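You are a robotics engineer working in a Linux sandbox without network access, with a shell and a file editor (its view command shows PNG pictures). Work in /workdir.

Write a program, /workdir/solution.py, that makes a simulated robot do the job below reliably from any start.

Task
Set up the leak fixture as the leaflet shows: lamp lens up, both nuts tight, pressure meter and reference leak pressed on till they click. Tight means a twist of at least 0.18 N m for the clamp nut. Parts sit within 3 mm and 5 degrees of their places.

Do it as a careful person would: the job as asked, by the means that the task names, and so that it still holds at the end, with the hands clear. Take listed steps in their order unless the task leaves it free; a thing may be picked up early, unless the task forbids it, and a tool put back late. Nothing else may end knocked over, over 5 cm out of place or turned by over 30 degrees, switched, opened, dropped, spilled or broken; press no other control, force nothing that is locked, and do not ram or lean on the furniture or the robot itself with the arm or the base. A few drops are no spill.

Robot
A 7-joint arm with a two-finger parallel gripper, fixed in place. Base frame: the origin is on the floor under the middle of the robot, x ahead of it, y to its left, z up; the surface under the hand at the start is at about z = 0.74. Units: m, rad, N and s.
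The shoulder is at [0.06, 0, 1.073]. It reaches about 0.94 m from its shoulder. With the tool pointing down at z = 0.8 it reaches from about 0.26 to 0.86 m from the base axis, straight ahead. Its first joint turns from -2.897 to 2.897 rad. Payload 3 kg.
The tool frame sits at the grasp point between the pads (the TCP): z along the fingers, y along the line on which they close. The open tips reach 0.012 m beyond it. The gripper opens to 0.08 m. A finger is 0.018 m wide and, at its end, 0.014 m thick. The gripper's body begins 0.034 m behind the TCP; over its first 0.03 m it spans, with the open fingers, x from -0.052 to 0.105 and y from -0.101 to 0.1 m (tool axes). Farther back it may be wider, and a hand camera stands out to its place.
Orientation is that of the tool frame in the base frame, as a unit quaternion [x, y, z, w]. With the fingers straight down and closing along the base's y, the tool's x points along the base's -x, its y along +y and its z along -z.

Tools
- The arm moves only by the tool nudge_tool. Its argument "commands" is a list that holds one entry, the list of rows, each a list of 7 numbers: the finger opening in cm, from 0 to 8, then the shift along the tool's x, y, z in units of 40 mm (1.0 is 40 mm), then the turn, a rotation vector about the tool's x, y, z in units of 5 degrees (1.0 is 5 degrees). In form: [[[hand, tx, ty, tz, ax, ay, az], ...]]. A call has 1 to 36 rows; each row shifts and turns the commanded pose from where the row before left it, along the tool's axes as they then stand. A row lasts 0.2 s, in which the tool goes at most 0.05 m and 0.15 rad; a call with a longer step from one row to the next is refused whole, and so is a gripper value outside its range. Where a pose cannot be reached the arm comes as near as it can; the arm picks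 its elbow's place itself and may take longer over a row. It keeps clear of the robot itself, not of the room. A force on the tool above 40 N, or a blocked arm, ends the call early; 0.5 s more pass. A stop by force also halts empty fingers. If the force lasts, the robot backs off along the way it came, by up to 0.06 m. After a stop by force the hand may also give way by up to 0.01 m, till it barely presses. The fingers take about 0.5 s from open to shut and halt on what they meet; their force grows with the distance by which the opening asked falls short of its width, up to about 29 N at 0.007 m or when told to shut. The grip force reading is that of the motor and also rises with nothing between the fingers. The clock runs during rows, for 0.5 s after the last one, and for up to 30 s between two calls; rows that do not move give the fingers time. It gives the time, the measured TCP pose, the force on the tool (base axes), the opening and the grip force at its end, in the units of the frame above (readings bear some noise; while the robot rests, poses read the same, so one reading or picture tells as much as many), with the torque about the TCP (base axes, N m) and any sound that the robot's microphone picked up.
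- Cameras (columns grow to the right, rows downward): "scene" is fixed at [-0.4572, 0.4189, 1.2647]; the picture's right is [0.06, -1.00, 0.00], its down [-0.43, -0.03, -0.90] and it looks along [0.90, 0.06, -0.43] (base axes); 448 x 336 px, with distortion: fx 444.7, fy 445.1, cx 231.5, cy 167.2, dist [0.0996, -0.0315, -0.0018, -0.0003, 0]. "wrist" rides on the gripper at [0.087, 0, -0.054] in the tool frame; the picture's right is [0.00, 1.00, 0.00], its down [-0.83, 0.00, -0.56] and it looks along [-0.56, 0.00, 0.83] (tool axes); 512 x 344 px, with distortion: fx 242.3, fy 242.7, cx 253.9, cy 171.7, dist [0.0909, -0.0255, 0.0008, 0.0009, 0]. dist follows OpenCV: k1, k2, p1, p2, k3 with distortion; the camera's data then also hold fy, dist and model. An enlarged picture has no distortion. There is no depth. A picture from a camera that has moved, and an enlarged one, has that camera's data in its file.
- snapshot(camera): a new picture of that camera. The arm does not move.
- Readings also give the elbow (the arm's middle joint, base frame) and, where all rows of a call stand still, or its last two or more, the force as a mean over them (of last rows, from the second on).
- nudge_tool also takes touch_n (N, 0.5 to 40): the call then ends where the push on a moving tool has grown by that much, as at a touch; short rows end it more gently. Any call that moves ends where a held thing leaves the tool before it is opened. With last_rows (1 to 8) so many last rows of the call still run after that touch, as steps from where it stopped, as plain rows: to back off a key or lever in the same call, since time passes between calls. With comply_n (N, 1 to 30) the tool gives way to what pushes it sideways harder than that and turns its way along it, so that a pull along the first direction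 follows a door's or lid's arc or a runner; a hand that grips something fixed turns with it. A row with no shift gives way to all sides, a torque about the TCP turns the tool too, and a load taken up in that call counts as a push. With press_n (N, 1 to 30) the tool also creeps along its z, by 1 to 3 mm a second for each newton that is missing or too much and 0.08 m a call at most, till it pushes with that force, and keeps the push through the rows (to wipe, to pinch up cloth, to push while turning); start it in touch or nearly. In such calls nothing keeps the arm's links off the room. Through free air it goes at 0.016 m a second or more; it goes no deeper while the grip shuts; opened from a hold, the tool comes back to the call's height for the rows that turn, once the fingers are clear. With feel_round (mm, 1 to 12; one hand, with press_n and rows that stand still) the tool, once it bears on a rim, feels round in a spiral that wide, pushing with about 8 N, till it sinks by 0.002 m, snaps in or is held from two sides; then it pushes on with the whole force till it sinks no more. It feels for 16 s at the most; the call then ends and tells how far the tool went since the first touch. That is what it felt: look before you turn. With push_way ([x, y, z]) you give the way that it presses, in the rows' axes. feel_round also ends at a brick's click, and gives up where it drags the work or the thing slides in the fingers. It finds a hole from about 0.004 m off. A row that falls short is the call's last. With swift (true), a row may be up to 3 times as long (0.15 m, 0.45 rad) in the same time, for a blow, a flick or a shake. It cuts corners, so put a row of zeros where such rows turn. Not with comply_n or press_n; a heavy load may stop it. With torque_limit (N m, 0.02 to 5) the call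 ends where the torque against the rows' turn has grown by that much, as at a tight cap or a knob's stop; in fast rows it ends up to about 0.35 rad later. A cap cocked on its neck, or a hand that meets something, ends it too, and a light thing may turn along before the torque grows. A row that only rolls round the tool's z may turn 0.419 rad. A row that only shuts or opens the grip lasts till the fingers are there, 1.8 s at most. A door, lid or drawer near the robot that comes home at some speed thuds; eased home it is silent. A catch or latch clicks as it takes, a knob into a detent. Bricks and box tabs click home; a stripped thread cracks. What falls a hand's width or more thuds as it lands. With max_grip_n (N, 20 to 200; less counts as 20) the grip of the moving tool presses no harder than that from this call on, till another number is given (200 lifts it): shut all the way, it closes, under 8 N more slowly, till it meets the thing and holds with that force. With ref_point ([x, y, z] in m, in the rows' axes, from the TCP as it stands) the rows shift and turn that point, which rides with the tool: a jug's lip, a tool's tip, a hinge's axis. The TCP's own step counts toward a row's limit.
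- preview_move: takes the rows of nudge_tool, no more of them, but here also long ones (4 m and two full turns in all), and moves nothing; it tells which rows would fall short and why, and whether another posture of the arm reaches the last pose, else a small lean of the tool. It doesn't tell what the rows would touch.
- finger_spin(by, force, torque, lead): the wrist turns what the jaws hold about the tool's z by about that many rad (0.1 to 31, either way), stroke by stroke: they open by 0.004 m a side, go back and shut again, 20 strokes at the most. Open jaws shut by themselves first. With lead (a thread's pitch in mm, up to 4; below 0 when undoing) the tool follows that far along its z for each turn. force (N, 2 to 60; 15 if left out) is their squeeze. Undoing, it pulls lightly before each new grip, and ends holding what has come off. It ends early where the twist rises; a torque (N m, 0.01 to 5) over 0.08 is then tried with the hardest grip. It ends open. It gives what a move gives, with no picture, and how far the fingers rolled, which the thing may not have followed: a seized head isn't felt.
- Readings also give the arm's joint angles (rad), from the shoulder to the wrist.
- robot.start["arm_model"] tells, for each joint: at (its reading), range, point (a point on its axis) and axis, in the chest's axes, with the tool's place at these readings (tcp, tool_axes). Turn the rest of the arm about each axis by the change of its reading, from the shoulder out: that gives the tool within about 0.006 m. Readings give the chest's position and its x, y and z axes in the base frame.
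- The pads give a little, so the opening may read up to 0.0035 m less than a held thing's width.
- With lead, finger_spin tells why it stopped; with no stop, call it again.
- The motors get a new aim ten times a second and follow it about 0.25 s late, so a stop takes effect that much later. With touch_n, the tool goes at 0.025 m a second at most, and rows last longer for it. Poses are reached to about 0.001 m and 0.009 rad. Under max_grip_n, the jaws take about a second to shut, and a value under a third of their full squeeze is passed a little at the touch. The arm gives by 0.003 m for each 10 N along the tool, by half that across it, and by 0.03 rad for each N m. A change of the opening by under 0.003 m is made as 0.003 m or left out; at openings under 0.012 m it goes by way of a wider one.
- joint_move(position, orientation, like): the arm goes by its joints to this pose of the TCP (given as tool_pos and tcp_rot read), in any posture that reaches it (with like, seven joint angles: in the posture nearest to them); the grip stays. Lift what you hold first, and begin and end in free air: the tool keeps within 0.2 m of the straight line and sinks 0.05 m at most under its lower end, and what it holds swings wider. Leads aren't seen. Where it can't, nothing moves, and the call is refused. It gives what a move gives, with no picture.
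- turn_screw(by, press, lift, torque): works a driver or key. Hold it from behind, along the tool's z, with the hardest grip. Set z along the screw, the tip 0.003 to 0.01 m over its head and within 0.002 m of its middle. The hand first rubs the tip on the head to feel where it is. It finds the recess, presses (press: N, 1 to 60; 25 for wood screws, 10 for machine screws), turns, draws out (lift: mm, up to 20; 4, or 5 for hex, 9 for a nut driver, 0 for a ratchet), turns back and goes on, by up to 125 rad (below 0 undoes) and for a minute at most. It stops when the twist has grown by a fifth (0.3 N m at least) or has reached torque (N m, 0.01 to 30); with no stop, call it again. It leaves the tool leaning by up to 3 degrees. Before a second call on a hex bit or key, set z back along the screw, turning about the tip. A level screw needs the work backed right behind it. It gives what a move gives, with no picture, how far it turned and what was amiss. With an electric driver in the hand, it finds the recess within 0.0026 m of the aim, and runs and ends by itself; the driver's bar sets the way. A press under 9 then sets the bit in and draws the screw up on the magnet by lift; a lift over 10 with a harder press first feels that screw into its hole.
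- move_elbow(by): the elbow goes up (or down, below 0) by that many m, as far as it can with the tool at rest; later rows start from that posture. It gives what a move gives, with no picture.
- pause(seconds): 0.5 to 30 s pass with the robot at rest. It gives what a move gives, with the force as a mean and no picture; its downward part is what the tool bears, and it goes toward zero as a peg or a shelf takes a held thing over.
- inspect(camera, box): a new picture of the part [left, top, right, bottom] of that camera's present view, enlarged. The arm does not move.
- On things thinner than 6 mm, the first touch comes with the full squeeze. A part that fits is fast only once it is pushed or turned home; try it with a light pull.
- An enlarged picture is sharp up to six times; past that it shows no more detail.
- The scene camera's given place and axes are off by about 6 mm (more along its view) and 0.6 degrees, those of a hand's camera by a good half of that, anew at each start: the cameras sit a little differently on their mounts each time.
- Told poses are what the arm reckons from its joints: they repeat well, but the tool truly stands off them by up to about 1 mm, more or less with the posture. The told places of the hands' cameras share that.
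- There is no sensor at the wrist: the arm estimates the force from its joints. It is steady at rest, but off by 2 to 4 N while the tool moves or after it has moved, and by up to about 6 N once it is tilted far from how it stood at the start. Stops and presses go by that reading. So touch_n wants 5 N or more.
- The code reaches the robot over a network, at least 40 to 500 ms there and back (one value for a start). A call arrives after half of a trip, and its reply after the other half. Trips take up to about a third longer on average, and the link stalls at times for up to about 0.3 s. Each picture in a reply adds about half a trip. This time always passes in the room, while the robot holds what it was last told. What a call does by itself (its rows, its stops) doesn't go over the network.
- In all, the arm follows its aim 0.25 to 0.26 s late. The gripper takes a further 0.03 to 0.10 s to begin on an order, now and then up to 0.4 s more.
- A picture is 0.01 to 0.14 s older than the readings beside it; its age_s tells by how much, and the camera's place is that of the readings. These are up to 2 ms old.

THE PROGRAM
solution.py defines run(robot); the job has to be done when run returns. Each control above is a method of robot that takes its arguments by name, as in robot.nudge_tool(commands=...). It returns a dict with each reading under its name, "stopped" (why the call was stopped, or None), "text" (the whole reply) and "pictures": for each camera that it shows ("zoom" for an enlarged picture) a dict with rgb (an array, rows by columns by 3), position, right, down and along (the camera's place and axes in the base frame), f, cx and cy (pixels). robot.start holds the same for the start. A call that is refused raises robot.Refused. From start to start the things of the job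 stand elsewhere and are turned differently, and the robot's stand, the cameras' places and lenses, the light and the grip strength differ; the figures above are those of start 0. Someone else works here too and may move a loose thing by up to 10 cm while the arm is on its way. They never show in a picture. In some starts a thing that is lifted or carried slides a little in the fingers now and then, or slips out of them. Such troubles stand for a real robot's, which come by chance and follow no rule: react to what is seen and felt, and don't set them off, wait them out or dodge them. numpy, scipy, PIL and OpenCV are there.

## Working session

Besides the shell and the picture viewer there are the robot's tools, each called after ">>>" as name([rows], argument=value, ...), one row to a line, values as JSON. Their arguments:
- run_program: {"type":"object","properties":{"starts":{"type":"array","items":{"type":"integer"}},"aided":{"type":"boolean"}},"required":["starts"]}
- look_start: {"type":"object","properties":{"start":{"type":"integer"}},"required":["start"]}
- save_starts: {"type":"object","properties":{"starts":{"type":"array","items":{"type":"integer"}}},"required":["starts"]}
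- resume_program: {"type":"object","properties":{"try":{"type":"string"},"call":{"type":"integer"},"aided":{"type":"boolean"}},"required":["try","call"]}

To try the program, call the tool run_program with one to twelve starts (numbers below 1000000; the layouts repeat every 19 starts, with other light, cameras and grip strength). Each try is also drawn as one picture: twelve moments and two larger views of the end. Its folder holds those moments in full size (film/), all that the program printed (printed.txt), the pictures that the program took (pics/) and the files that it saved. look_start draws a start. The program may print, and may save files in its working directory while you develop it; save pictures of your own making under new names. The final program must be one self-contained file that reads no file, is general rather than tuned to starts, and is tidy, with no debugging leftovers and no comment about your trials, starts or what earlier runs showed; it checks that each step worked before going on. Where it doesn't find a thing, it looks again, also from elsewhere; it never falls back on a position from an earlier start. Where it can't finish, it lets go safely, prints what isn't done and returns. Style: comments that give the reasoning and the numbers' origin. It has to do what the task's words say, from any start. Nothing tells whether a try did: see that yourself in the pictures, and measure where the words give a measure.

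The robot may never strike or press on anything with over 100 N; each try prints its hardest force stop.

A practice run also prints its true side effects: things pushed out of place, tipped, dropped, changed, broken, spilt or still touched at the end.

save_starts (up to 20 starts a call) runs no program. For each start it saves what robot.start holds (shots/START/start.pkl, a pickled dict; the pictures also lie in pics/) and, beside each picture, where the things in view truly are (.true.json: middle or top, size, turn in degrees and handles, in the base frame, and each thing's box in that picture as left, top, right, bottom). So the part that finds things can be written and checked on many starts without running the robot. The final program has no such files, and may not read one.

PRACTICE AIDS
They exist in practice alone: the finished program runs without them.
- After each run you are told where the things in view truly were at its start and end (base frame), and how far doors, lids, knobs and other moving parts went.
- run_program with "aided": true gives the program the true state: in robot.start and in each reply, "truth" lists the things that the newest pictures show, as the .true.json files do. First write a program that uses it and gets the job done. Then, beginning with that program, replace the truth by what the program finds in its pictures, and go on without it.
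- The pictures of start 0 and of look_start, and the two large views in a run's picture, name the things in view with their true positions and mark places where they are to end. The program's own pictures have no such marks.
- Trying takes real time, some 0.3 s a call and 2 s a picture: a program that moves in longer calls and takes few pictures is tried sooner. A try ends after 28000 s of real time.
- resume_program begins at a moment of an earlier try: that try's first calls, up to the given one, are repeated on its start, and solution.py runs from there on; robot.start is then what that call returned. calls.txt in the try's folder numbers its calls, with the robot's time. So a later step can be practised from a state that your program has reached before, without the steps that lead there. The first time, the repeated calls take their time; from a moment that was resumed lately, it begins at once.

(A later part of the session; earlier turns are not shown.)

```bash
cd /workdir; cat src/d_find.py src/e_arm.py
```

```text
# ---------------------------------------------------------------------------
# Finding things by colour and outline.
# ---------------------------------------------------------------------------

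SURE = 0.55     # the share of an outline that has to lie on edges ...
CERTAIN = 0.78  # ... and the share that only the right thing, in the right pose, comes up to


def colours(picture):
    """Masks of the colours that tell the things apart; hue is in degrees, the rest from 0 to 1."""
    hue, purity, value = np.moveaxis(cv2.cvtColor(cv2.GaussianBlur(picture.rgb, (0, 0), 0.7) / 255,
                                                  cv2.COLOR_RGB2HSV), -1, 0)
    hue = wrap(hue - 150) + 150  # from -30 to 330, so that red doesn't straddle the ends
    masks = {
        'mat': (hue > 130) & (hue < 180) & (purity > 0.33),
        'red': (hue < 8) & (purity > 0.5) & (value > 0.2),
        'orange': (hue >= 8) & (hue < 33) & (purity > 0.42) & (value > 0.2),
        'yellow': (hue >= 33) & (hue < 68) & (purity > 0.5) & (value > 0.3),
        'brass': (hue >= 25) & (hue < 95) & (purity > 0.4) & (value > 0.12),
        'cream': (hue > 35) & (hue < 85) & (purity > 0.1) & (purity < 0.48) & (value > 0.3),
        'blue': (hue > 200) & (hue < 240) & (purity > 0.42) & (value > 0.15),
        'grey': (purity < 0.3) & (value > 0.25),
        'black': (purity < 0.4) & (value <= 0.25),
    }
    return {name: mask & (picture.clear > 0) for name, mask in masks.items()}


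def blobs(picture, mask, z, area, narrowest=0.0):
    """The middles of a mask's patches that cover about `area` mm^2 of the level z.

    The mask is first drawn as seen from above, 2 mm to a pixel, and rid of all that is
    narrower than `narrowest`: the tape marks, and the fringes of other things.
    """
    rows, columns = mask.shape
    corners = picture.on_level(list(itertools.product((0, columns), (0, rows))), z)[:, :2]
    corners = corners.clip(picture.camera[:2, 3] - 600, picture.camera[:2, 3] + 600)
    origin, size = corners.min(0), (np.ptp(corners, axis=0) / 2 + 2).astype(int)
    warp = cv2.getPerspectiveTransform(
        np.float32(list(itertools.product((0, columns), (0, rows // 2)))),
        np.float32((picture.on_level(list(itertools.product((0, columns), (0, rows // 2))), z)[:, :2] - origin) / 2))
    plan = (cv2.warpPerspective(mask.astype(np.float32), warp, size.tolist()) > 0.4).astype(np.uint8)
    plan = cv2.morphologyEx(plan, cv2.MORPH_CLOSE, np.ones((3, 3)))
    disc = cv2.getStructuringElement(cv2.MORPH_ELLIPSE, (int(narrowest / 4) * 2 + 1,) * 2)
    _, _, stats, middles = cv2.connectedComponentsWithStats(cv2.morphologyEx(plan, cv2.MORPH_OPEN, disc))
    sizes = 4 * stats[:, cv2.CC_STAT_AREA] / area
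    return [np.r_[origin + 2 * middle, z] for middle, size in zip(middles[1:], sizes[1:]) if 0.35 < size < 3.2]


def share(picture, mask, points):
    """The share of these points that show the mask's colour."""
    pixels = picture.project(points)
    u, v = np.round(pixels[picture.shows(pixels, 1)]).astype(int).T
    return mask[v, u].sum() / len(points)


def spot_fixture(picture, table):
    """A red and a blue disc, 160 mm apart on a grey plate."""
    masks = colours(picture)
    face = np.array([[x, y, PLATE_TOP] for x in range(-100, 101, 20) for y in range(-70, 41, 15)], float)
    best, best_score = None, 0.5
    for red in blobs(picture, masks['red'], table + 25, 300):
        for blue in blobs(picture, masks['blue'], table + 25, 300):
            if abs(np.linalg.norm(red - blue) - 2 * PORT_X) < 14:
                pose = shift(*((red + blue) / 2 - 25 * UP)) @ turn(z=bearing(red - blue)) @ shift(y=-PORT_Y)
                if share(picture, masks['grey'], apply(pose, face)) > 0.7:
                    pose, score = fit(fixture_outline, [picture], pose, [9, 9, 6, 0, 0, 3], 5.0)
                    if score > best_score:
                        best, best_score = pose, score
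    return best


def spot_leaflet(pictures, fixture):
    """It stands behind the fixture, facing the same way."""
    poses = [fixture @ shift(y=220) @ turn(z=yaw) @ turn(x=-LEAFLET_LEAN) for yaw in np.arange(-15, 16, 2.0)]
    pose = search(leaflet_outline, pictures, poses, grid(30, 1, 5 * fixture[:3, 0], 3 * fixture[:3, 1])[::2], 4.0)
    return fit(leaflet_outline, pictures, pose, [8, 8, 0, 0, 0, 3], 8.0)


def mask_of(kind, masks):
    return np.any([masks[name] for name in kind.colours], 0)


def candidates(kind, picture, masks, table):
    """The places on the mat where a patch has about a part's colour and size."""
    mask = mask_of(kind, masks)
    narrowest = 0 if kind is RING else 0.58 * kind.span
    return [point - kind.level * UP for point in blobs(picture, mask, table + kind.level, kind.area, narrowest)]


def is_coloured(kind, picture, pose):
    """Whether the picture has a part's colour where it would be: the seal ring's outline is much like the bell's."""
    covered = (picture.clear > 0) & (picture.without([surround(placed(kind.solids, pose), -1)]).clear == 0)
    return mask_of(kind, colours(picture))[covered].sum() > {RING: 0.12, METER: 0.3, LEAK: 0.3}.get(kind, 0.5) * covered.sum()


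def shows_tip(picture, pose):
    """Whether the colour bears out which end of the leak is its tip: the end that faces the camera shows brass or not."""
    tip_faces = apply(inv(pose), picture.camera[:3, 3])[2] > 22
    end = apply(pose, grid(5, 1.0) + 43 * tip_faces * UP)
    log('brass', tip_faces, round(share(picture, colours(picture)['brass'], end), 2))  #D
    return (share(picture, colours(picture)['brass'], end) > 0.08) == tip_faces


def locate(kind, rest, picture, point, reach, yaws=None):
    """A part that rests this way within `reach` of a point on the mat: its pose, and how well the picture bears that out."""
    lying = is_lying(rest)
    if yaws is None:
        yaws = np.arange(0, 360 if lying else max(kind.period, 1), 10.0 if lying else 2.0 if kind is BAR else 4.0)
    spins = (0, 7, 14) if kind is NUT and lying else (0,)
    poses = [shift(*point) @ turn(z=yaw) @ rest @ turn(z=spin) for yaw in yaws for spin in spins]
    poses = [search(kind.outline, [picture], poses, grid(reach, 2.0))]
    if lying and kind in (LAMP, BELL, LEAK):  # their two ends have much the same outline
        poses.append(poses[0] @ inv(rest) @ turn(z=180) @ rest)
    if lying and kind is LEAK:
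        poses = [max(poses, key=partial(shows_tip, picture))]
    slack = [3, 3, 5, 8, 8, 0] if lying and kind is RING else [3, 3, 1.5, 0, 0, 4]  # a ring may lean on anything
    pose, score = best_of(fit(kind.outline, [picture], pose, slack, 2.0 + (slack[3] > 0), shift(*(pose @ inv(rest))[:3, 3]))
                          for pose in poses)
    return pose, score * is_coloured(kind, picture, pose)


def recognise(kinds, picture, point, reach):
    """Which of some kinds of part is at a point on the mat, and how it rests there: pose, score, kind and rest."""
    def merit(entry):
        # In doubt, a part rests as it was laid out. The lamp's plain underside fits its top nearly as well.
        _, score, kind, rest = entry
        return score + (score > SURE and rest is kind.rests[0]) * (0.25 if kind is LAMP else 0.04)

    found = [(*locate(kind, rest, picture, point, reach), kind, rest) for kind in kinds for rest in kind.rests]
    log('recognise', [(k.name, round(tilt_of(r)), round(float(s), 2)) for _, s, k, r in found if s > 0.3], point.round())  #D
    return max(found, key=merit)


# ---------------------------------------------------------------------------
# The arm.
# ---------------------------------------------------------------------------

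FINGERS_DOWN = np.diag([-1.0, 1.0, -1.0, 1.0])
PITCH = 1.25  # of the M8 studs
ALOFT = 1130.0  # the leaflet's top is at 1010, and a move by the joints may sink by 50
GIVE = 0.3  # mm per newton along the tool, half of it across (from the robot's description)


def hand(facing, pitch=0.0):
    """Fingers down, the camera looking toward a bearing; pitch swings the fingers that way and the camera down."""
    return turn(z=facing) @ turn(y=-pitch) @ FINGERS_DOWN


def raised(pose, height):
    return shift(z=height) @ pose


def joined(row):
    """The pose of a position, a lean and a bearing."""
    return shift(*row[:3]) @ turn(*row[3:6]) @ hand(row[6])


def lengths(steps):
    """Of steps in position, lean and bearing. A row may go 50 mm and 8.6 degrees; a degree counts as 4 mm."""
    swing = np.linalg.norm(steps[..., 3:6], axis=-1) + np.abs(steps[..., 6])
    return np.maximum(np.linalg.norm(steps[..., :3], axis=-1), 4 * swing)


class Trouble(Exception):
    """A step went wrong in a way that calls for looking again and starting it over."""


class Failure(Exception):
    """The job can't be finished."""


class Arm:
    def __init__(self, robot):
        self.robot = robot
        self.clicked = False
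        self.read(robot.start)
        self.aim = self.pose  # rows add up on the commanded pose, not on the measured one
        self.jaws = 80.0
        model = robot.start['arm_model']
        self.zero_pose, self.zero_joints = self.pose, np.array(model['at'])
        self.limits = np.array(model['range'])
        self.axes = unit(np.array(model['axis']))
        self.pivots = 1000 * (np.array(model['point']) + robot.start['chest position'])
        self.shoulder = self.pivots[0]
        self.lens = robot.start['pictures']['wrist']
        self.scene = robot.start['pictures']['scene']  #D
        self.camera = inv(self.pose) @ camera_pose(self.lens)  # as told, in the tool frame
        self.camera_samples = []
        self.mount = np.eye(4)  # from the told camera to the true one
        self.mount_doubt = 5.0

    def read(self, reply):
        self.pose = shift(*(1000 * np.array(reply['tool_pos'])))
        self.pose[:3, :3] = Rotation.from_quat(reply['tcp_rot']).as_matrix()
        self.joints = np.array(reply['joint angles'])
        self.opening = 1000 * reply['opening']
        self.force = np.array(reply['force'])
        self.clicked |= any(line.startswith('heard') and ('snap' in line or 'click' in line)
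                            for line in reply.get('text', '').splitlines())
        self.reply = reply
        return reply

    # -- kinematics

    def chain(self, joints):
        """The tool's pose, and each joint's pivot and axis, at these joint angles."""
        turns = Rotation.from_rotvec(self.axes * (joints - self.zero_joints)[:, None]).as_matrix()
        pose, pivots, axes = np.eye(4), [], []
        for rotation, pivot, axis in zip(turns, self.pivots, self.axes):
            pivots.append(pose[:3, :3] @ pivot + pose[:3, 3])
            axes.append(pose[:3, :3] @ axis)
            link = np.eye(4)
            link[:3, :3], link[:3, 3] = rotation, pivot - rotation @ pivot
            pose = pose @ link
        return pose @ self.zero_pose, np.array(pivots), np.array(axes)

    def outward(self, point):
        return bearing(point - self.shoulder)

    def radius(self, point):
        return np.linalg.norm((point - self.shoulder)[:2])

    def split(self, pose):
        """A tool pose as position, lean and bearing, the bearing counted the way that the last joint can turn."""
        across = np.cross(-UP, pose[:3, 2])
        lean = unit(across) * np.degrees(np.arctan2(np.linalg.norm(across), -pose[2, 2]))
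        middle = self.outward(pose[:3, 3]) - np.degrees(self.limits[6].mean())
        facing = middle + wrap(bearing(-(turn(*-lean) @ pose)[:3, 0]) - middle)
        return np.r_[pose[:3, 3], lean, facing]

    def posture(self, pose, margin=0.12):
        """Joint angles for a pose with the elbow up, or None if one is within `margin` rad of a limit."""
        out = self.outward(pose[:3, 3])
        joints = np.array([np.radians(out), 0.5, 0.0, 1.7, 0.0, 0.9, np.radians(out - self.split(pose)[6])])
        for _ in range(40):
            tool, pivots, axes = self.chain(joints)
            twist = Rotation.from_matrix(pose[:3, :3] @ tool[:3, :3].T).as_rotvec()
            error = np.r_[pose[:3, 3] - tool[:3, 3], 300 * twist]  # a radian weighs as 300 mm
            if np.linalg.norm(error) < 0.5:
                inside = (joints > self.limits[:, 0] + margin) & (joints < self.limits[:, 1] - margin)
                return joints if inside.all() else None
            slopes = np.hstack([np.cross(axes, tool[:3, 3] - pivots), 300 * axes]).T
            slopes[:, 2] *= 0.3  # spare the third joint, which swings the elbow sideways
            change = slopes.T @ np.linalg.solve(slopes @ slopes.T + 25 * np.eye(6), error)
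            change[2] *= 0.3
            joints = joints + change / max(1.0, np.abs(change).max() / 0.4)
            joints[3] = max(joints[3], 0.6)  # the elbow is straight at 0.47 rad and loses control near there
        return None

    # -- moving

    def between(self, start, goal, spacing):
        """Poses along the straight way between two, as `split` gives them; a degree counts as 4 mm."""
        a, b = self.split(start), self.split(goal)
        return np.linspace(a, b, int(lengths(b - a) / spacing) + 2)

    def nudge(self, poses, **options):
        """One call, a row for each pose. True if the tool got to the last one."""
        rows, last = [], self.aim
        for pose in poses:
            rows.append([self.jaws / 10, *(six_of(inv(last) @ pose) / [40, 40, 40, 5, 5, 5]).tolist()])
            last = pose
        reply = self.read(self.robot.nudge_tool(commands=[rows], **options))
        # The commanded pose is not told, and stops and presses shift it. Where the tool is farther
        # from its aim than friction and load explain, take the aim to be where the tool is.
        error = six_of(inv(last) @ self.pose)
        off, askew = np.linalg.norm(error[:3]) - GIVE * np.linalg.norm(self.force), np.linalg.norm(error[3:])
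        self.aim = self.pose if reply['stopped'] or off > 1.2 or askew > 1.2 else last
        if self.aim is not last: log('stop', error.round(1), self.force)  #D
        if 'left the tool' in (reply['stopped'] or ''):
            raise Trouble('it slipped out of the fingers')
        return not reply['stopped'] and off < 8 and askew < 4

    def follow(self, path, pace, **options):
        """Go along a path of `split` poses, at most `pace` mm a row, easing in and out."""
        along = np.r_[0, np.cumsum(lengths(np.diff(path, axis=0)))]
        count = int(1.3 * along[-1] / pace) + 1
        even = np.arange(1, count + 1) / count
        marks = along[-1] * (even - 0.3 * np.sin(2 * np.pi * even) / (2 * np.pi))
        poses = [joined(row) for row in np.transpose([np.interp(marks, along, column) for column in path.T])]
        return all(self.nudge(poses[k:k + 36], **options) for k in range(0, count, 36))

    def move(self, goal, pace=32.0, **options):
        return self.follow(self.between(self.aim, goal, 1e4), pace, **options)

    def repose(self, goal):
        """Go to a pose by the joints, into the elbow-up posture that the plans count on."""
        like = self.posture(goal)
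        self.read(self.robot.joint_move(position=(goal[:3, 3] / 1000).tolist(),
                                        orientation=Rotation.from_matrix(goal[:3, :3]).as_quat().tolist(),
                                        like=(self.joints if like is None else like).tolist()))
        self.aim = self.pose

    def unwind(self):
        """Restore the elbow. At full stretch it may pass through straight, and rows can't bring it back from there.
        Rows also let it wander sideways, as the third joint shows, till the shoulder meets its limits: raise it
        again, and where that isn't enough, change the posture high above everything."""
        if self.joints[3] < 0.52:
            self.repose(shift(*50 * (UP - heading(self.outward(self.pose[:3, 3])))) @ self.pose)
            dbg('unbent', self.joints)  #D
        if abs(self.joints[2]) > 0.5:
            self.read(self.robot.move_elbow(by=0.3))
            dbg('elbow', self.joints)  #D
        if abs(self.joints[2]) > 0.9 and self.move(raised(self.aim, ALOFT - self.aim[2, 3])):
            self.repose(self.aim)
            dbg('reposed', self.joints)  #D

    def line_up(self, goal, tolerance, tries):
        """Friction leaves the tool up to 1 mm off its aim, differently after each move. Aim past the
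        goal by the error, till that is within the tolerances along the base's axes."""
        for _ in range(tries):
            self.look(self.pose[None, :3, 3])
            error = (goal - self.pose)[:3, 3]
            log('line_up', error.round(2))  #D
            if np.linalg.norm(error / tolerance) < 1:
                return
            self.move(shift(*error) @ self.aim)

    def press(self, newtons, distance):
        """Creep down by up to about this far till the tool pushes with a force, giving way sideways to what guides it."""
        for rows in (int(distance / 3) + 6, 8, 8):  # it goes some 3 mm a row
            self.nudge([self.aim] * rows, press_n=newtons, push_way=(-UP @ self.aim[:3, :3]).tolist(), comply_n=5)
            if not self.reply['stopped']:  # the aim has crept on, and stays ahead by what the arm gives
                along = self.pose[:3, 2] * (self.pose[:3, 2] @ self.force)
                self.aim = shift(*-GIVE * (self.force + along) / 2) @ self.pose
            if self.force[2] > 0.7 * newtons:
                return

    def spin(self, torque):
        """Screw on with the fingers, following the thread. Gives how far they rolled, and whether the torque was reached."""
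        reply = self.read(self.robot.finger_spin(by=31, force=15, torque=torque, lead=PITCH))
        self.aim, self.jaws = self.pose, self.opening
        return reply['fingers rolled'], 'rose to the torque' in (reply['stopped'] or '')

    def unload(self):
        """Take the aim back to where the tool stands, so that it doesn't spring forward when the jaws open."""
        self.move(self.pose, 8.0)

    def set_jaws(self, opening, **options):
        self.jaws = float(np.clip(opening, 0, 80))
        self.nudge([self.aim], **options)

    # -- looking

    def look(self, points=None):
        """A picture enlarged round these points, or the whole view. It also tells the tool's pose
        to 0.1 mm, which is finer than the readings do."""
        size = np.array(self.lens['rgb'].shape[1::-1], float)
        middle, half = size / 2, size / 2
        if points is not None:
            local = apply(inv(self.pose @ self.camera @ self.mount), points)
            flat = local[:, :2] / np.maximum(local[:, 2:], 20.0)
            flat *= 1 + self.lens['dist'][0] * np.minimum(np.sum(flat ** 2, 1, keepdims=True), 1.0)
            pixels = np.clip(flat * self.lens['f'] + [self.lens['cx'], self.lens['cy']], 0, size)
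            half = size / 2 * np.clip(np.max(np.ptp(pixels, axis=0) / size), 0.2, 1.0)
            middle = np.clip((pixels.min(0) + pixels.max(0)) / 2, half, size - half)
        box = np.clip(np.round([middle - half, middle + half]), 0, size).astype(int).ravel().tolist()
        data = self.robot.inspect(camera='wrist', box=box)['pictures']['zoom']
        if len(self.camera_samples) < 8:  # the readings' noise averages out of the camera's told place
            self.camera_samples.append(six_of(inv(self.pose) @ camera_pose(data)))
            self.camera = step(np.mean(self.camera_samples, 0))
        self.pose = camera_pose(data) @ inv(self.camera)
        picture = Picture(data, self.pose, self.opening)
        picture.correct(self.mount, self.mount_doubt)
        return picture

    def calibrate(self):
        """Find how the camera sits on the hand from where it shows the fingers. True if they were clear to see."""
        pictures = []
        for _ in range(2):
            pictures.append(self.look(apply(self.pose, box_corners([[-9, -60, -24], [9, 60, 14]]))))
            pictures[-1].clear[:] = 1
        outline = finger_outline(self.opening)
        # The mount is said to be off by 3 to 4 mm and a third of a degree.
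        x, score = solve(lambda eye: outline, pictures, lambda x: [inv(self.camera @ step(x))] * 2,
                         [4, 4, 4, 0.5, 0.5, 0.5], [9, 7, 5, 3, 2, 1, 0.6, 0.4, 0.4])
        if score > 0.75:
            self.mount, self.mount_doubt = step(x), 1.2
        return score > 0.75
```

```bash
cd /workdir; cat src/f_bench.py
```

```text
# ---------------------------------------------------------------------------
# The bench: what stands where, and how to get about among it.
# ---------------------------------------------------------------------------

TABLE = 740.0   # from the robot's description; the fixture's outline refines it
FLOOR = 50.0    # travel at least this high: it clears any loose part, wherever it has been moved
MARGIN = 12.0   # and this far from everything known


@dataclass(eq=False)
class Thing:
    kind: Kind
    pose: np.ndarray
    rest: np.ndarray  # how it rests on the mat; None in the hand and on the fixture
    place: object = None  # once it has been fitted

    def solids(self):
        return placed(self.kind.solids, self.pose)

    def middle(self):
        return self.solids()[0].pose[:3, 3]

    def waist(self):
        """The frame in which it is gripped: z up, and x along it if it is oblong or lies on its side."""
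        frame = self.pose @ shift(z=self.kind.waist)
        if self.kind.period == 180:
            return frame
        return shift(*frame[:3, 3]) @ turn(z=bearing(frame[:3, 2]) * is_lying(frame))

    def has_tumbled(self):
        """The leak, which is laid out on its side, and a leaning ring are righted on the way to their places."""
        return self.kind not in (LEAK, RING) and tilt_of(self.pose) > 20


class Bench:
    def __init__(self, arm):
        self.arm = arm
        self.table = TABLE
        self.fixture = self.leaflet = self.rest = None
        self.things = []
        self.views = []       # whole views from above, to tell where the mat is bare
        self.last_seen = None  # where a part was when it went missing

    # -- keeping clear

    def solids(self, but=None):
        fixed = ((FIXTURE, self.fixture), (LEAFLET, self.leaflet), (REST, self.rest))
        return ([solid for solids, pose in fixed if pose is not None for solid in placed(solids, pose)]
                + [solid for thing in self.things if thing is not but for solid in thing.solids()])

    def hand_solids(self, tool):
        wrist = shift(*apply(tool, [0, 0, -207]))
        back = unit(np.cross(tool[:3, 2], np.cross(self.arm.shoulder - wrist[:3, 3], tool[:3, 2])))
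        wrist[:3, :3] = np.stack([back, np.cross(tool[:3, 2], back), tool[:3, 2]], 1)
        return placed(HAND, tool) + placed(WRIST, wrist)

    def room(self, tool, narrow, wide, thing, play=0.0):
        """The clearance of a hand that takes or lets go of a thing. The fingers, whose size is known
        closely, count 5 mm more, may come close to the mat, and may stop short by `play`."""
        others = self.solids(but=thing)
        body, tips = self.hand_solids(tool), placed(fingers(narrow, wide), raised(tool, play))
        return min(clearance(body, others, 15.0), lowest(body) - self.table, clearance(tips, others, 10.0) + 5,
                   15.0 if lowest(tips) > self.table + 0.5 else 0.0)

    def travel(self, goal, load=(), but=None, pace=32.0):
        """Go up, across as low as is safe, and down. `load` is the held solids in the tool frame."""
        arm = self.arm
        arm.unwind()
        path = arm.between(arm.aim, goal, 15.0)
        others = self.solids(but)
        load = [*load, *fingers(min(arm.opening, arm.jaws or 80), max(arm.opening, arm.jaws))]
        lifts = []
        for row in path:
            moving = self.hand_solids(joined(row)) + placed(load, joined(row))
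            lift = max(0.0, self.table + FLOOR - lowest(moving))
            while lift < 300 and clearance(placed(moving, shift(z=lift)), others, MARGIN) < MARGIN:
                lift += 10.0
            lifts.append(lift)
        # Hold each height for a step on either side, and ramp between heights at 45 degrees.
        steps = np.abs(np.subtract.outer(range(len(path)), range(len(path))))
        across = path.copy()
        across[:, 2] = np.max(path[:, 2] + lifts - 15.0 * (steps - 1).clip(0), axis=1)
        across[:, 2] = np.maximum(across[:, 2], path[:, 2])
        log('travel', np.round(across[::4, 2] - self.table).astype(int)) if across[:, 2].min() < 1000 else 0  #D
        if not arm.follow(np.vstack([path[:1], across, path[-1:]]), pace):
            raise Trouble('the arm was stopped on its way')

    # -- finding things

    def station(self, outward, radius, height=430.0):
        """A pose from which the camera looks down on the mat, the fingers out of the way on the far side."""
        attitude = hand(outward, -12)
        eye = self.arm.shoulder * [1, 1, 0] + radius * heading(outward) + (self.table + height) * UP
        return shift(*(eye - (attitude @ self.arm.camera)[:3, 3])) @ attitude

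    def find_fixture(self):
        """Go over the middle of the mat as the scene camera shows it, and look round from there."""
        arm = self.arm
        rows, columns = arm.robot.start['pictures']['scene']['rgb'].shape[:2]
        scene = Picture(arm.robot.inspect(camera='scene', box=[0, 0, columns, rows])['pictures']['zoom'])
        mat, ways = colours(scene)['mat'], np.arange(-120, 121, 5)
        foot = arm.shoulder * [1, 1, 0] + self.table * UP
        weights = [share(scene, mat, foot + np.outer(range(450, 850, 20), heading(way))) + 1e-6 for way in ways]
        middle = np.average(ways, weights=weights)
        calibrated = False
        for aside, radius in ((0, 420), (0, 530), (25, 530), (-25, 530), (50, 500), (-50, 500)):
            arm.jaws = 80.0 if calibrated else 50.0
            self.travel(self.station(middle + aside, radius))
            calibrated = calibrated or arm.calibrate()
            pose = spot_fixture(arm.look(), self.table) if calibrated else None
            if pose is not None:
                self.fixture = pose
                if self.gauge_fixture([5, 5, 5, 0, 0, 1.5]):
                    self.table = self.fixture[2, 3]
                    return
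                self.fixture = None
        raise Failure('the base plate was not found')

    def gauge_fixture(self, slack=(2, 2, 1.5, 0.3, 0.3, 0.4)):
        """Measure the fixture again from here. The arm's reckoning is off by up to half a degree,
        differently in each posture, so only a measure from close by is good for fitting a part."""
        picture = self.arm.look(surround(placed(FIXTURE[:1], self.fixture), 10))
        picture = picture.without([solid.grown(1.5) for thing in self.things for solid in thing.solids()])
        pose, score = fit(fixture_outline, [picture], self.fixture, slack, 3.0, self.fixture)
        dbg('fixture', six_of(inv(self.fixture) @ pose).round(2), round(score, 2))  #D
        if score < SURE:
            return False
        for thing in self.things:
            if thing.place:
                thing.pose = pose @ inv(self.fixture) @ thing.pose
        self.fixture = pose
        return True

    def seat(self, place):
        """The ring, the lamp and the bell centre on the nest, which has 0.6 mm of play on its dowels."""
        pose = self.fixture @ place.seat
        for thing in self.things:
            if thing.kind is NEST and thing.place and place.kind in (RING, LAMP, BELL):
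                pose[:2, 3] = thing.pose[:2, 3]
        return pose

    def missing(self, things=None):
        """The kinds of part that are lacking among some things, or among all that are known."""
        kinds = [thing.kind for thing in (self.things if things is None else things)]
        return [kind for kind in KINDS if kinds.count(kind) < (2 if kind is NUT else 1)]

    def unfitted(self):
        return self.missing([thing for thing in self.things if thing.place])

    def forget(self, thing):
        self.things.remove(thing)
        self.last_seen = thing.middle()

    def survey(self, wanted):
        """Look over the mat, from more and more places, till these kinds of part have been found."""
        arm = self.arm
        out = arm.outward(self.fixture[:3, 3])
        stations = [(out + aside, radius, height) for aside, radius, height in (
            (0, 530, 430), (28, 530, 430), (-28, 530, 430), (0, 400, 430),
            (-45, 460, 430), (-14, 620, 340), (14, 620, 340), (45, 460, 430))]
        if self.last_seen is not None:  # the camera looks 22 degrees outward
            stations.insert(0, (arm.outward(self.last_seen), np.clip(arm.radius(self.last_seen) - 130, 380, 620), 340))
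        arm.jaws = 80.0
        for station in stations:
            self.travel(self.station(*station))
            self.views.append(arm.look())
            if self.leaflet is None or len(self.views) <= 3:
                pose, score = spot_leaflet(self.views, self.fixture)
                self.leaflet = pose if score > 0.4 else self.leaflet
            self.note(self.views[-1])
            if not set(wanted) & set(self.missing()) and self.leaflet is not None and len(self.views) >= 3:
                return

    def search_plate(self, kind):
        """A part that has fallen on the base plate doesn't stand out by its colour: try its outline all over it."""
        arm, middle = self.arm, apply(self.fixture, [0, -17, PLATE_TOP])
        for aside in (0, 10, -10):
            self.travel(self.station(arm.outward(middle) + aside, arm.radius(middle) - 90, 300))
            picture = arm.look(surround(placed(FIXTURE[:1], self.fixture), 30))
            picture = picture.without([solid.grown(1) for solid in self.solids()[2:]])
            pose, score, _, rest = recognise([kind], picture, middle, 126.0)
            if score > (SURE + CERTAIN) / 2:
                return self.things.append(Thing(kind, pose, rest))

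    def level(self, point):
        """The point on the mat, or on the base plate, that lies under another."""
        plate = placed(FIXTURE, self.fixture)[0]
        return np.r_[point[:2], self.table + PLATE_TOP * (plate.distance(np.r_[point[:2], self.table + 10][None]) < 0)]

    def explore(self):
        if self.fixture is None:
            self.find_fixture()
        self.survey(KINDS)
        return True

    def loose(self, kind):
        """The parts of a kind that are still to be fitted."""
        if kind in self.missing():
            self.survey([kind])
        if kind in self.missing():
            self.search_plate(kind)
        things = [thing for thing in self.things if thing.kind is kind and not thing.place]
        if not things:
            raise Failure(f'the {kind.name} was not found')
        return things

    def note(self, wide):
        """Enlarge each patch of a whole view that no known thing explains, and see which part it is."""
        tried = []
        for kind in self.unfitted():
            view = wide.without([solid.grown(4) for solid in self.solids() if kind is not RING or not self.is_rest(solid)])
            masks = colours(view)
            for point in candidates(kind, view, masks, self.table):
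                around = point + [(kind.span / 2 + 22) * heading(way) for way in range(0, 360, 20)]
                if (share(view, masks['mat'], around) > 0.25 and self.arm.radius(point) < 950
                        and steepness(view.camera[:3, 3] - point, 0) > 0.4  # at a flat angle the mat glares
                        and not any(np.linalg.norm(point - other) < 15 for other in tried)):
                    self.identify(kind, point)
                    tried += [point] if 'grey' in kind.colours else []

    def is_rest(self, solid):
        return self.rest is not None and gap(solid.pose, self.rest) < 1e-6 and solid.rounding == 0

    def identify(self, kind, point):
        size = max(solid.half.max() for solid in kind.solids) + 28
        picture = self.arm.look(point + box_corners([[-size, -size, 0], [size, size, 35]]))
        hiding = placed(FIXTURE, self.fixture) + [s for thing in self.things if thing.rest is None for s in thing.solids()]
        picture = picture.without([solid.grown(1) for solid in hiding if solid.distance(point[None]) < size])
        rivals = [rival for rival in self.unfitted() if rival.colours[0] == kind.colours[0]]
        pose, score, kind, rest = recognise(rivals, picture, point, 18.0)
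        if score < SURE or not picture.frames(surround(placed(kind.solids, pose), -3)):
            return
        same = sorted((thing for thing in self.things if thing.kind is kind and thing.rest is not None),
                      key=lambda thing: gap(thing.pose, pose))
        if same and (gap(same[0].pose, pose) < 15 or kind not in self.missing() and score > CERTAIN):
            same[0].pose, same[0].rest = pose, rest
        elif kind in self.missing():
            self.things.append(Thing(kind, pose, rest))
        if kind is RING:
            self.gauge_rest(picture, pose)

    def gauge_rest(self, picture, ring):
        """A ring that lies high is on its rest, which shows as a block that hides the mat."""
        foot = shift(*ring[:2, 3], ring[2, 3] - REST_HEIGHT)
        is_high = abs(foot[2, 3] - self.table) < 4 and tilt_of(ring) < 5
        if is_high and (self.rest is None or not 6 < gap(self.rest, ring) < 20):
            points, covered = surround(REST, -1), ~colours(picture)['mat']
            poses = [foot @ turn(z=yaw) for yaw in range(0, 180, 2)]
            shares = np.array([share(picture, covered, apply(pose, points)) for pose in poses])
            self.rest = poses[gaussian_filter1d(shares, 2.0, mode='wrap').argmax()]
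            log('rest', six_of(self.rest).round(1), shares.max().round(2))  #D

    def gauge(self, thing):
        """Measure a loose part from close by. If it isn't there any more, forget it and return False."""
        kind, before = thing.kind, thing.pose
        picture = self.arm.look(surround(thing.solids(), 16))
        if thing.rest is None:
            thing.pose, score = self.refit(thing, picture, [thing.pose])
        else:
            points, eye = surround(thing.solids(), 0)[::7], picture.camera[:3, 3]
            picture = picture.without([s.grown(1) for s in self.solids(but=thing)
                                       if hidden(points, eye, [s]).any() and not (kind is RING and self.is_rest(s))])
            point, lying = self.level((before @ inv(thing.rest))[:3, 3]), is_lying(before)
            if kind is RING or thing.has_tumbled():  # how these rest is easily mistaken from afar
                thing.pose, score, _, thing.rest = recognise([kind], picture, point, 14.0)
            else:
                yaws = bearing(before[:3, 2 * lying]) + np.arange(-10, 11, 2.0) if lying or kind.period == 180 else None
                thing.pose, score = locate(kind, thing.rest, picture, point, 14.0, yaws)
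        dbg('gauge', kind.name, six_of(inv(before) @ thing.pose).round(1), round(score, 2))  #D
        if score < SURE:
            self.forget(thing)
        elif kind is RING and thing.rest is not None:
            self.gauge_rest(picture, thing.pose)
        return score >= SURE

    def refit(self, thing, picture, guesses):
        """The pose of a part on the fixture, from the best of some guesses, and its score."""
        kind = thing.kind
        outline = unhidden(kind.outline, guesses[0], self.solids(but=thing))
        if kind is NUT:
            guesses = [search(outline, [picture], [guess @ turn(z=yaw) for yaw in range(-10, 10, 2)],
                              grid(5, 0.5, UP, 0 * UP), 0.4) for guess in guesses]
        return best_of(fit(outline, [picture], guess, [2, 2, 3, 2, 2, 2]) for guess in guesses)

    def is_bare(self, points):
        """Whether a view from above has shown nothing but mat at these points."""
        return any(share(view, colours(view)['mat'], points) > 0.97 for view in self.views
                   if view.shows(view.project(points)).all())
```

```bash
cd /workdir; cat src/g_plan.py src/h_run.py
```

```text
# ---------------------------------------------------------------------------
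# Choosing how to hold a part. The hand points straight down where it can, and
# leans to reach far, to stand up what lies, or to keep clear of something.
# ---------------------------------------------------------------------------

PAD = 8.0      # the pads bear from 5 to 11 mm beyond the TCP, and the tips touch at 13
SPARE = 14.0   # the jaws open this much wider than the part
PITCHES = (0, 15, 25, -15, -25, -35, -45)  # beyond these the camera or the black box meets the mat
# Attitudes of the hand, and how far under the TCP the mat has to be to leave it 7 mm and the fingers 1 mm.
LEANS = [(tool, min(lowest(placed(HAND, tool)) - 7, lowest(placed(fingers(0, 0), tool)) - 1))
         for tool in (hand(0, pitch) for pitch in range(-60, 41, 2))]


@dataclass(eq=False)
class Place:
    name: str
    kind: Kind
    seat: np.ndarray   # in the fixture's frame
    lead: float        # this far above that, the part first meets its guides
    play: float = 0.0  # the fingers may stop short by this much, for it slides home by itself


NUT_PLACES = (Place('nut on the blue side', NUT, shift(x=-POST_X, z=STUD_TOP - 9), 9.0),  # where the thread begins
              Place('nut on the red side', NUT, shift(x=POST_X, z=STUD_TOP - 9), 9.0))
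PLACES = (Place('nest', NEST, shift(z=PLATE_TOP), DOWEL_TOP - PLATE_TOP),
          Place('seal ring', RING, shift(z=PLATE_TOP + NEST_DECK), NEST_TOP - NEST_DECK, 12.0),
          Place('lamp', LAMP, shift(z=PLATE_TOP + NEST_FLOOR), NEST_TOP - NEST_FLOOR, 10.0),
          Place('bell', BELL, shift(z=BAR_SEAT - 30), 18.5),
          Place('bar', BAR, shift(z=BAR_SEAT), STUD_TOP - BAR_SEAT),
          *NUT_PLACES,
          Place('pressure meter', METER, shift(-PORT_X, PORT_Y, PORT_TOP), NIPPLE_TOP - PORT_TOP),
          Place('reference leak', LEAK, shift(PORT_X, PORT_Y, PORT_TOP), NIPPLE_TOP - PORT_TOP))


@dataclass(eq=False)
class Grip:
    tool: np.ndarray
    hold: np.ndarray  # the part's pose in the tool frame, once the jaws have shut on it
    opening: float
    family: tuple     # the grips of a family differ only by a turn that leaves the part looking the same
    cost: float
    skew: float = 0.0
    drag: tuple = (0.0, 0.0, 0.0)  # the open fingers shift the part this far before they shut


def cheapest(options, judge):
    """Of pairs of cost and option, the one that costs least once `judge` has added to that."""
    winner, least = None, np.inf
    for cost, option in sorted(options, key=lambda pair: pair[0]):
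        if cost >= least:
            break
        cost += judge(option)
        if cost < least:
            winner, least = option, cost
    return winner, least


def dip(pitch):
    """How far the lowest corner of the fingers lies under the middle between the pads."""
    return 5 * np.cos(np.radians(pitch)) + 9 * np.sin(np.radians(abs(pitch)))


def ring_grips(ring, rest):
    """One finger inside the wall and one outside: deep, with the wall over free air, or just by the tips.
    To make room for the inner finger, the ring is drawn over the side of its rest, but not so far that it tips off."""
    is_on_rest = bool(rest is not None and gap(rest, ring.pose) < 20 and tilt_of(ring.pose) < 5)
    for facing, side, pitch in itertools.product(range(0, 360, 15), (1, -1), (0, 15, 22, 30, -15, -22)):
        across = 27.0 * side * hand(facing)[:3, 1]
        wall = ring.pose @ shift(*across)
        if ring.rest is None:  # it hangs on the collar, and the pads level it as they shut
            wall = shift(*wall[:3, 3]) @ turn(z=bearing(wall[:3, 0]))
        deep = dip(pitch) - 3.5  # with the fingertips any farther under it, the ring would jam on the collar
        for height, drag, cost in [(dip(pitch) + 0.6, 0, 30), (deep, 0, 0)] + [(deep, 6, 0), (deep, 12, 0)] * is_on_rest:
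            attitude = shift(z=height) @ hand(facing, pitch) @ shift(z=-PAD)
            aside = drag * heading(bearing(wall[:3, :3] @ across))
            if not drag or abs(apply(inv(rest), ring.pose[:3, 3] + aside)[1]) < REST[0].half[1]:
                yield Grip(shift(*aside) @ wall @ attitude, inv(shift(*across) @ attitude), 13.0, (side, pitch, height),
                           cost + abs(pitch) / 3, drag=aside)


def hooked(hold):
    """The pose of a held ring from the collar's rim, when the inner finger touches that and the far side
    dips 4 mm under it. On the ring's 59 mm, each degree of tilt lowers the far side by a millimetre."""
    toward = turn(z=bearing(apply(inv(hold), [0, 0, PAD])))
    tilt = 5.0 - lowest(placed(fingers(4, 4), inv(hold)))
    return toward @ shift(x=-1.5, z=tilt / 2 - 4) @ turn(y=-tilt) @ inv(toward)


def grips_of(thing, table, awry):
    """The ways to take a part. With `awry`, also those in which the jaws turn it as they shut."""
    kind, frame = thing.kind, thing.waist()
    floor = max(table, lowest(thing.solids()) + NEST_DECK * (kind is NEST))
    is_oblong = kind is BAR or is_lying(thing.pose)
    most = {LEAK: 45, BAR: 30}.get(kind, 0) * (awry and is_oblong)
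    for facing, pitch, skew in itertools.product((0, 180) if is_oblong else range(0, 360, 10),
                                                 PITCHES + (30, -50) * thing.has_tumbled(), range(-most, most + 1, 15)):
        opening = kind.width / np.cos(np.radians(skew)) + 18 * np.tan(np.radians(abs(skew))) + SPARE
        middle = raised(frame, max(0.0, floor + 1.7 + dip(pitch) - frame[2, 3]))
        attitude = hand(facing, pitch) @ shift(z=-PAD)
        cost = abs(pitch) / 3 + abs(skew) / 2 + 20 * (kind is BAR and pitch > 15)  # then the bar blinds the camera
        if opening <= 80:
            yield Grip(middle @ turn(z=skew) @ attitude, inv(middle @ attitude) @ thing.pose, opening,
                       (pitch, facing % 180 if kind is NEST else facing * is_oblong), cost, skew)


def righted(kind, hold):
    """How to set down a held part that has tumbled: as nearly upright as the hand can lean without meeting the mat.
    From taking to letting go that makes some 80 degrees, so what is upside down takes two goes."""
    held, rests = surround(placed(kind.solids, hold), 0), []
    for tool, depth in LEANS:
        points = apply(tool, held)
        if points[:, 2].min() < depth or abs(tool[0, 2]) < 0.01:
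            rests.append(shift(*-points[:, :2].mean(0), -points[:, 2].min()) @ tool @ hold)
    return min(rests, key=tilt_of)


class Planner:
    def __init__(self, bench):
        self.bench, self.arm = bench, bench.arm
        self.tried = []  # where the hand has taken and set down parts: what has to be done again has not served

    def staleness(self, tool):
        changes = [six_of(inv(other) @ tool) for other in self.tried]
        return 15 * sum(np.linalg.norm(change[:3]) < 10 and np.linalg.norm(change[3:]) < 12 for change in changes)

    def twist(self, tool):
        """It costs a little to turn the hand away from the middle of the last joint's range."""
        return abs(self.arm.split(tool)[6] - self.arm.outward(tool[:3, 3])) / 40

    def stretch(self, tool):
        """With the elbow at 1 rad the arm has 25 mm of reach left, at 0.75 rad only 7 mm."""
        joints = self.arm.posture(tool)
        return np.inf if joints is None else 30 * max(0.0, 1.0 - joints[3]) + 100 * max(0.0, 0.75 - joints[3])

    def trouble(self, tool, thing, opening, play=0.0):
        """What a pose for taking or letting go costs in lack of room and in stretch."""
        room = self.bench.room(tool, thing.kind.width, opening, thing, play)
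        return 15 - room + self.stretch(tool) if room > 5.5 else np.inf

    def delivery(self, thing, hold, place):
        """The turn about the upright with which a part so held best goes on its seat, or None, and its cost."""
        seat = raised(self.bench.seat(place), place.lead * (thing.kind is RING))
        holding = hooked(hold) @ inv(hold) if thing.kind is RING else inv(hold)
        others = self.bench.solids(but=thing)

        def judge(yaw):
            tool = seat @ turn(z=yaw) @ holding
            cost = self.trouble(tool, thing, thing.kind.width + 10, place.play)
            if cost == np.inf:
                return cost
            points = apply(raised(seat, place.lead), surround(thing.kind.solids, 0)[::5])
            return cost + 30 * hidden(points, (raised(tool, place.lead) @ self.arm.camera)[:3, 3], others).mean()

        yaws = (0, 180) if thing.kind.period == 180 else range(0, 360, 8)
        return cheapest([(self.twist(seat @ turn(z=yaw) @ holding), yaw) for yaw in yaws], judge)

    def grip(self, thing, place=None):
        """The best way to take a part so that it can go straight to this place, or to take it at all."""
        deliveries = {}
        if place is not None and thing.has_tumbled():
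            return None, np.inf

        def judge(grip):
            if deliveries.get(grip.family) == np.inf:
                return np.inf
            cost = self.trouble(grip.tool, thing, grip.opening)
            if cost < np.inf and np.any(grip.drag):
                cost += self.stretch(shift(*-grip.drag) @ grip.tool)
            if cost == np.inf or clearance(HAND, placed(thing.kind.solids, grip.hold), 5.0) < 5:
                return np.inf
            if grip.skew and clearance(placed(thing.kind.solids, grip.tool @ grip.hold),
                                       self.bench.solids(but=thing), 5.0) < 5:
                return np.inf
            if place is not None and grip.family not in deliveries:
                deliveries[grip.family] = self.delivery(thing, grip.hold, place)[1]
            if thing.has_tumbled() and grip.family not in deliveries:
                deliveries[grip.family] = 1.5 * tilt_of(righted(thing.kind, grip.hold))
            return cost + deliveries.get(grip.family, 0.0)

        grips = ring_grips(thing, self.bench.rest) if thing.kind is RING else grips_of(thing, self.bench.table, place is None)
        return cheapest([(grip.cost + self.twist(grip.tool) + self.staleness(grip.tool), grip) for grip in grips], judge)

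    def draw(self, thing):
        """A pose with the shut fingertips on a part's top, and the shift that brings the part within reach."""
        out, others = self.arm.outward(thing.middle()), self.bench.solids(but=thing)
        top = np.r_[thing.middle()[:2], surround(thing.solids(), 0)[:, 2].max()] - 3 * heading(out)
        tools = [shift(*top + dip(pitch) * UP) @ hand(out + 180 * (pitch < 0) + aside, pitch) @ shift(z=-PAD)
                 for pitch in (25, 30, 35, -35, -45) for aside in (0, 8, -8, 15, -15, 22, -22)]
        tool = cheapest([(0, tool) for tool in tools], lambda tool: self.trouble(raised(tool, -6), thing, 0.0))[0]

        def judge(way):
            room = min(clearance(placed(thing.solids(), shift(*part * way)), others, 30.0) for part in (0.33, 0.67, 1))
            return 30 - room + self.trouble(shift(*way) @ tool, thing, 0.0) if room > 4 else np.inf

        ways = [-length * heading(out + aside) for length in (40, 60, 80, 100) for aside in range(-45, 46, 15)]
        way = None if tool is None else cheapest([(self.arm.radius(top + way) / 2, way) for way in ways], judge)[0]
        if way is None:
            raise Failure(f'the {thing.kind.name} is out of reach')
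        return tool, way

    def spare_spot(self, thing, hold, rest, place):
        """A pose on the bare mat in which the held part can be set down, and then taken as its place needs."""
        arm, bench, held = self.arm, self.bench, thing.pose
        size = max(solid.half.max() for solid in thing.kind.solids)
        disc = grid(size + 20, 10.0)
        out = arm.outward(bench.fixture[:3, 3])
        spots = [arm.shoulder * [1, 1, 0] + bench.table * UP + radius * heading(out + aside)
                 for radius in range(440, 701, 20) for aside in range(-40, 41, 3)]
        others = bench.solids(but=thing)
        spots = [spot for spot in spots if min(solid.distance(spot[None] + 10 * UP) for solid in others) > size + 45]
        # The way there is shorter, and lower, if it doesn't lead over the fixture.
        plate = placed(FIXTURE, bench.fixture)[0]
        spots.sort(key=lambda spot: np.linalg.norm(spot - held[:3, 3])
                   + 200 * (plate.distance(np.linspace(spot, np.r_[held[:2, 3], spot[2]], 20)) < size))

        def judge(pose):
            cost = self.trouble(pose @ inv(hold), thing, thing.kind.width + 10, max(place.play, 4.0))
            if cost < np.inf and (thing.kind.period == 180 or is_lying(rest)):
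                thing.pose = pose
                cost += np.clip(self.grip(thing, None if thing.has_tumbled() else place)[1] - 25, 0, 100)
                thing.pose = held
            return cost

        tried, best, least = [], None, np.inf
        for spot in spots:
            if len(tried) > 12 or least < 15:
                break
            if all(np.linalg.norm(spot - other) > 45 for other in tried) and bench.is_bare(spot + disc):
                tried.append(spot)
                poses = [shift(*spot) @ turn(z=yaw) @ rest for yaw in range(0, 360, 30)]
                costs = [self.twist(pose @ inv(hold)) + self.staleness(pose @ inv(hold)) for pose in poses]
                pose, cost = cheapest(zip(costs, poses), judge)
                best, least = (pose, cost) if cost < least else (best, least)
        if best is None:
            raise Failure(f'there is no room to set the {thing.kind.name} down')
        self.tried.append(best @ inv(hold))
        return best


# ---------------------------------------------------------------------------
# The job.
# ---------------------------------------------------------------------------

TRIES = 12


def steps_of(hands):
    """The leaflet's steps in their order: a name, the place it concerns, and a function that tells if it worked."""
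    steps = [('find the base plate and the parts', None, hands.bench.explore)]
    for place in PLACES:
        steps.append((f'fit the {place.name}', place, partial(hands.install, place)))
        if place is NUT_PLACES[-1]:  # the second nut settles the bar, so the first is gone over again
            steps += [(f'{verb} the {nut.name}', nut, partial(hands.tighten, nut))
                      for verb, nut in zip(('tighten', 'tighten', 'retighten'), NUT_PLACES * 2)]
    return steps


def persist(hands, name, place, action):
    """Do a step, starting it over whenever something goes wrong."""
    troubled = False
    for _ in range(TRIES):
        try:
            if troubled:
                hands.recover(place)
            troubled = False
            if action():
                return
        except (Trouble, hands.arm.robot.Refused) as trouble:
            print(f'{name}: {trouble}')
            dbg('TROUBLE', trouble)  #D
            troubled = True
    raise Failure(f'{TRIES} tries came to nothing')


def run(robot):
    hands = Hands(Bench(Arm(robot)))
    steps = steps_of(hands)
    try:
        while steps:
            persist(hands, *steps[0])
            steps.pop(0)
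        print('The fixture is set up.')
    except Failure as failure:
        print(f'Stopped: {failure}. Not done: {"; ".join(name for name, _, _ in steps)}.')
    for _ in range(3):
        try:
            return hands.withdraw()
        except (Trouble, robot.Refused) as trouble:
            print(f'withdraw: {trouble}')
```

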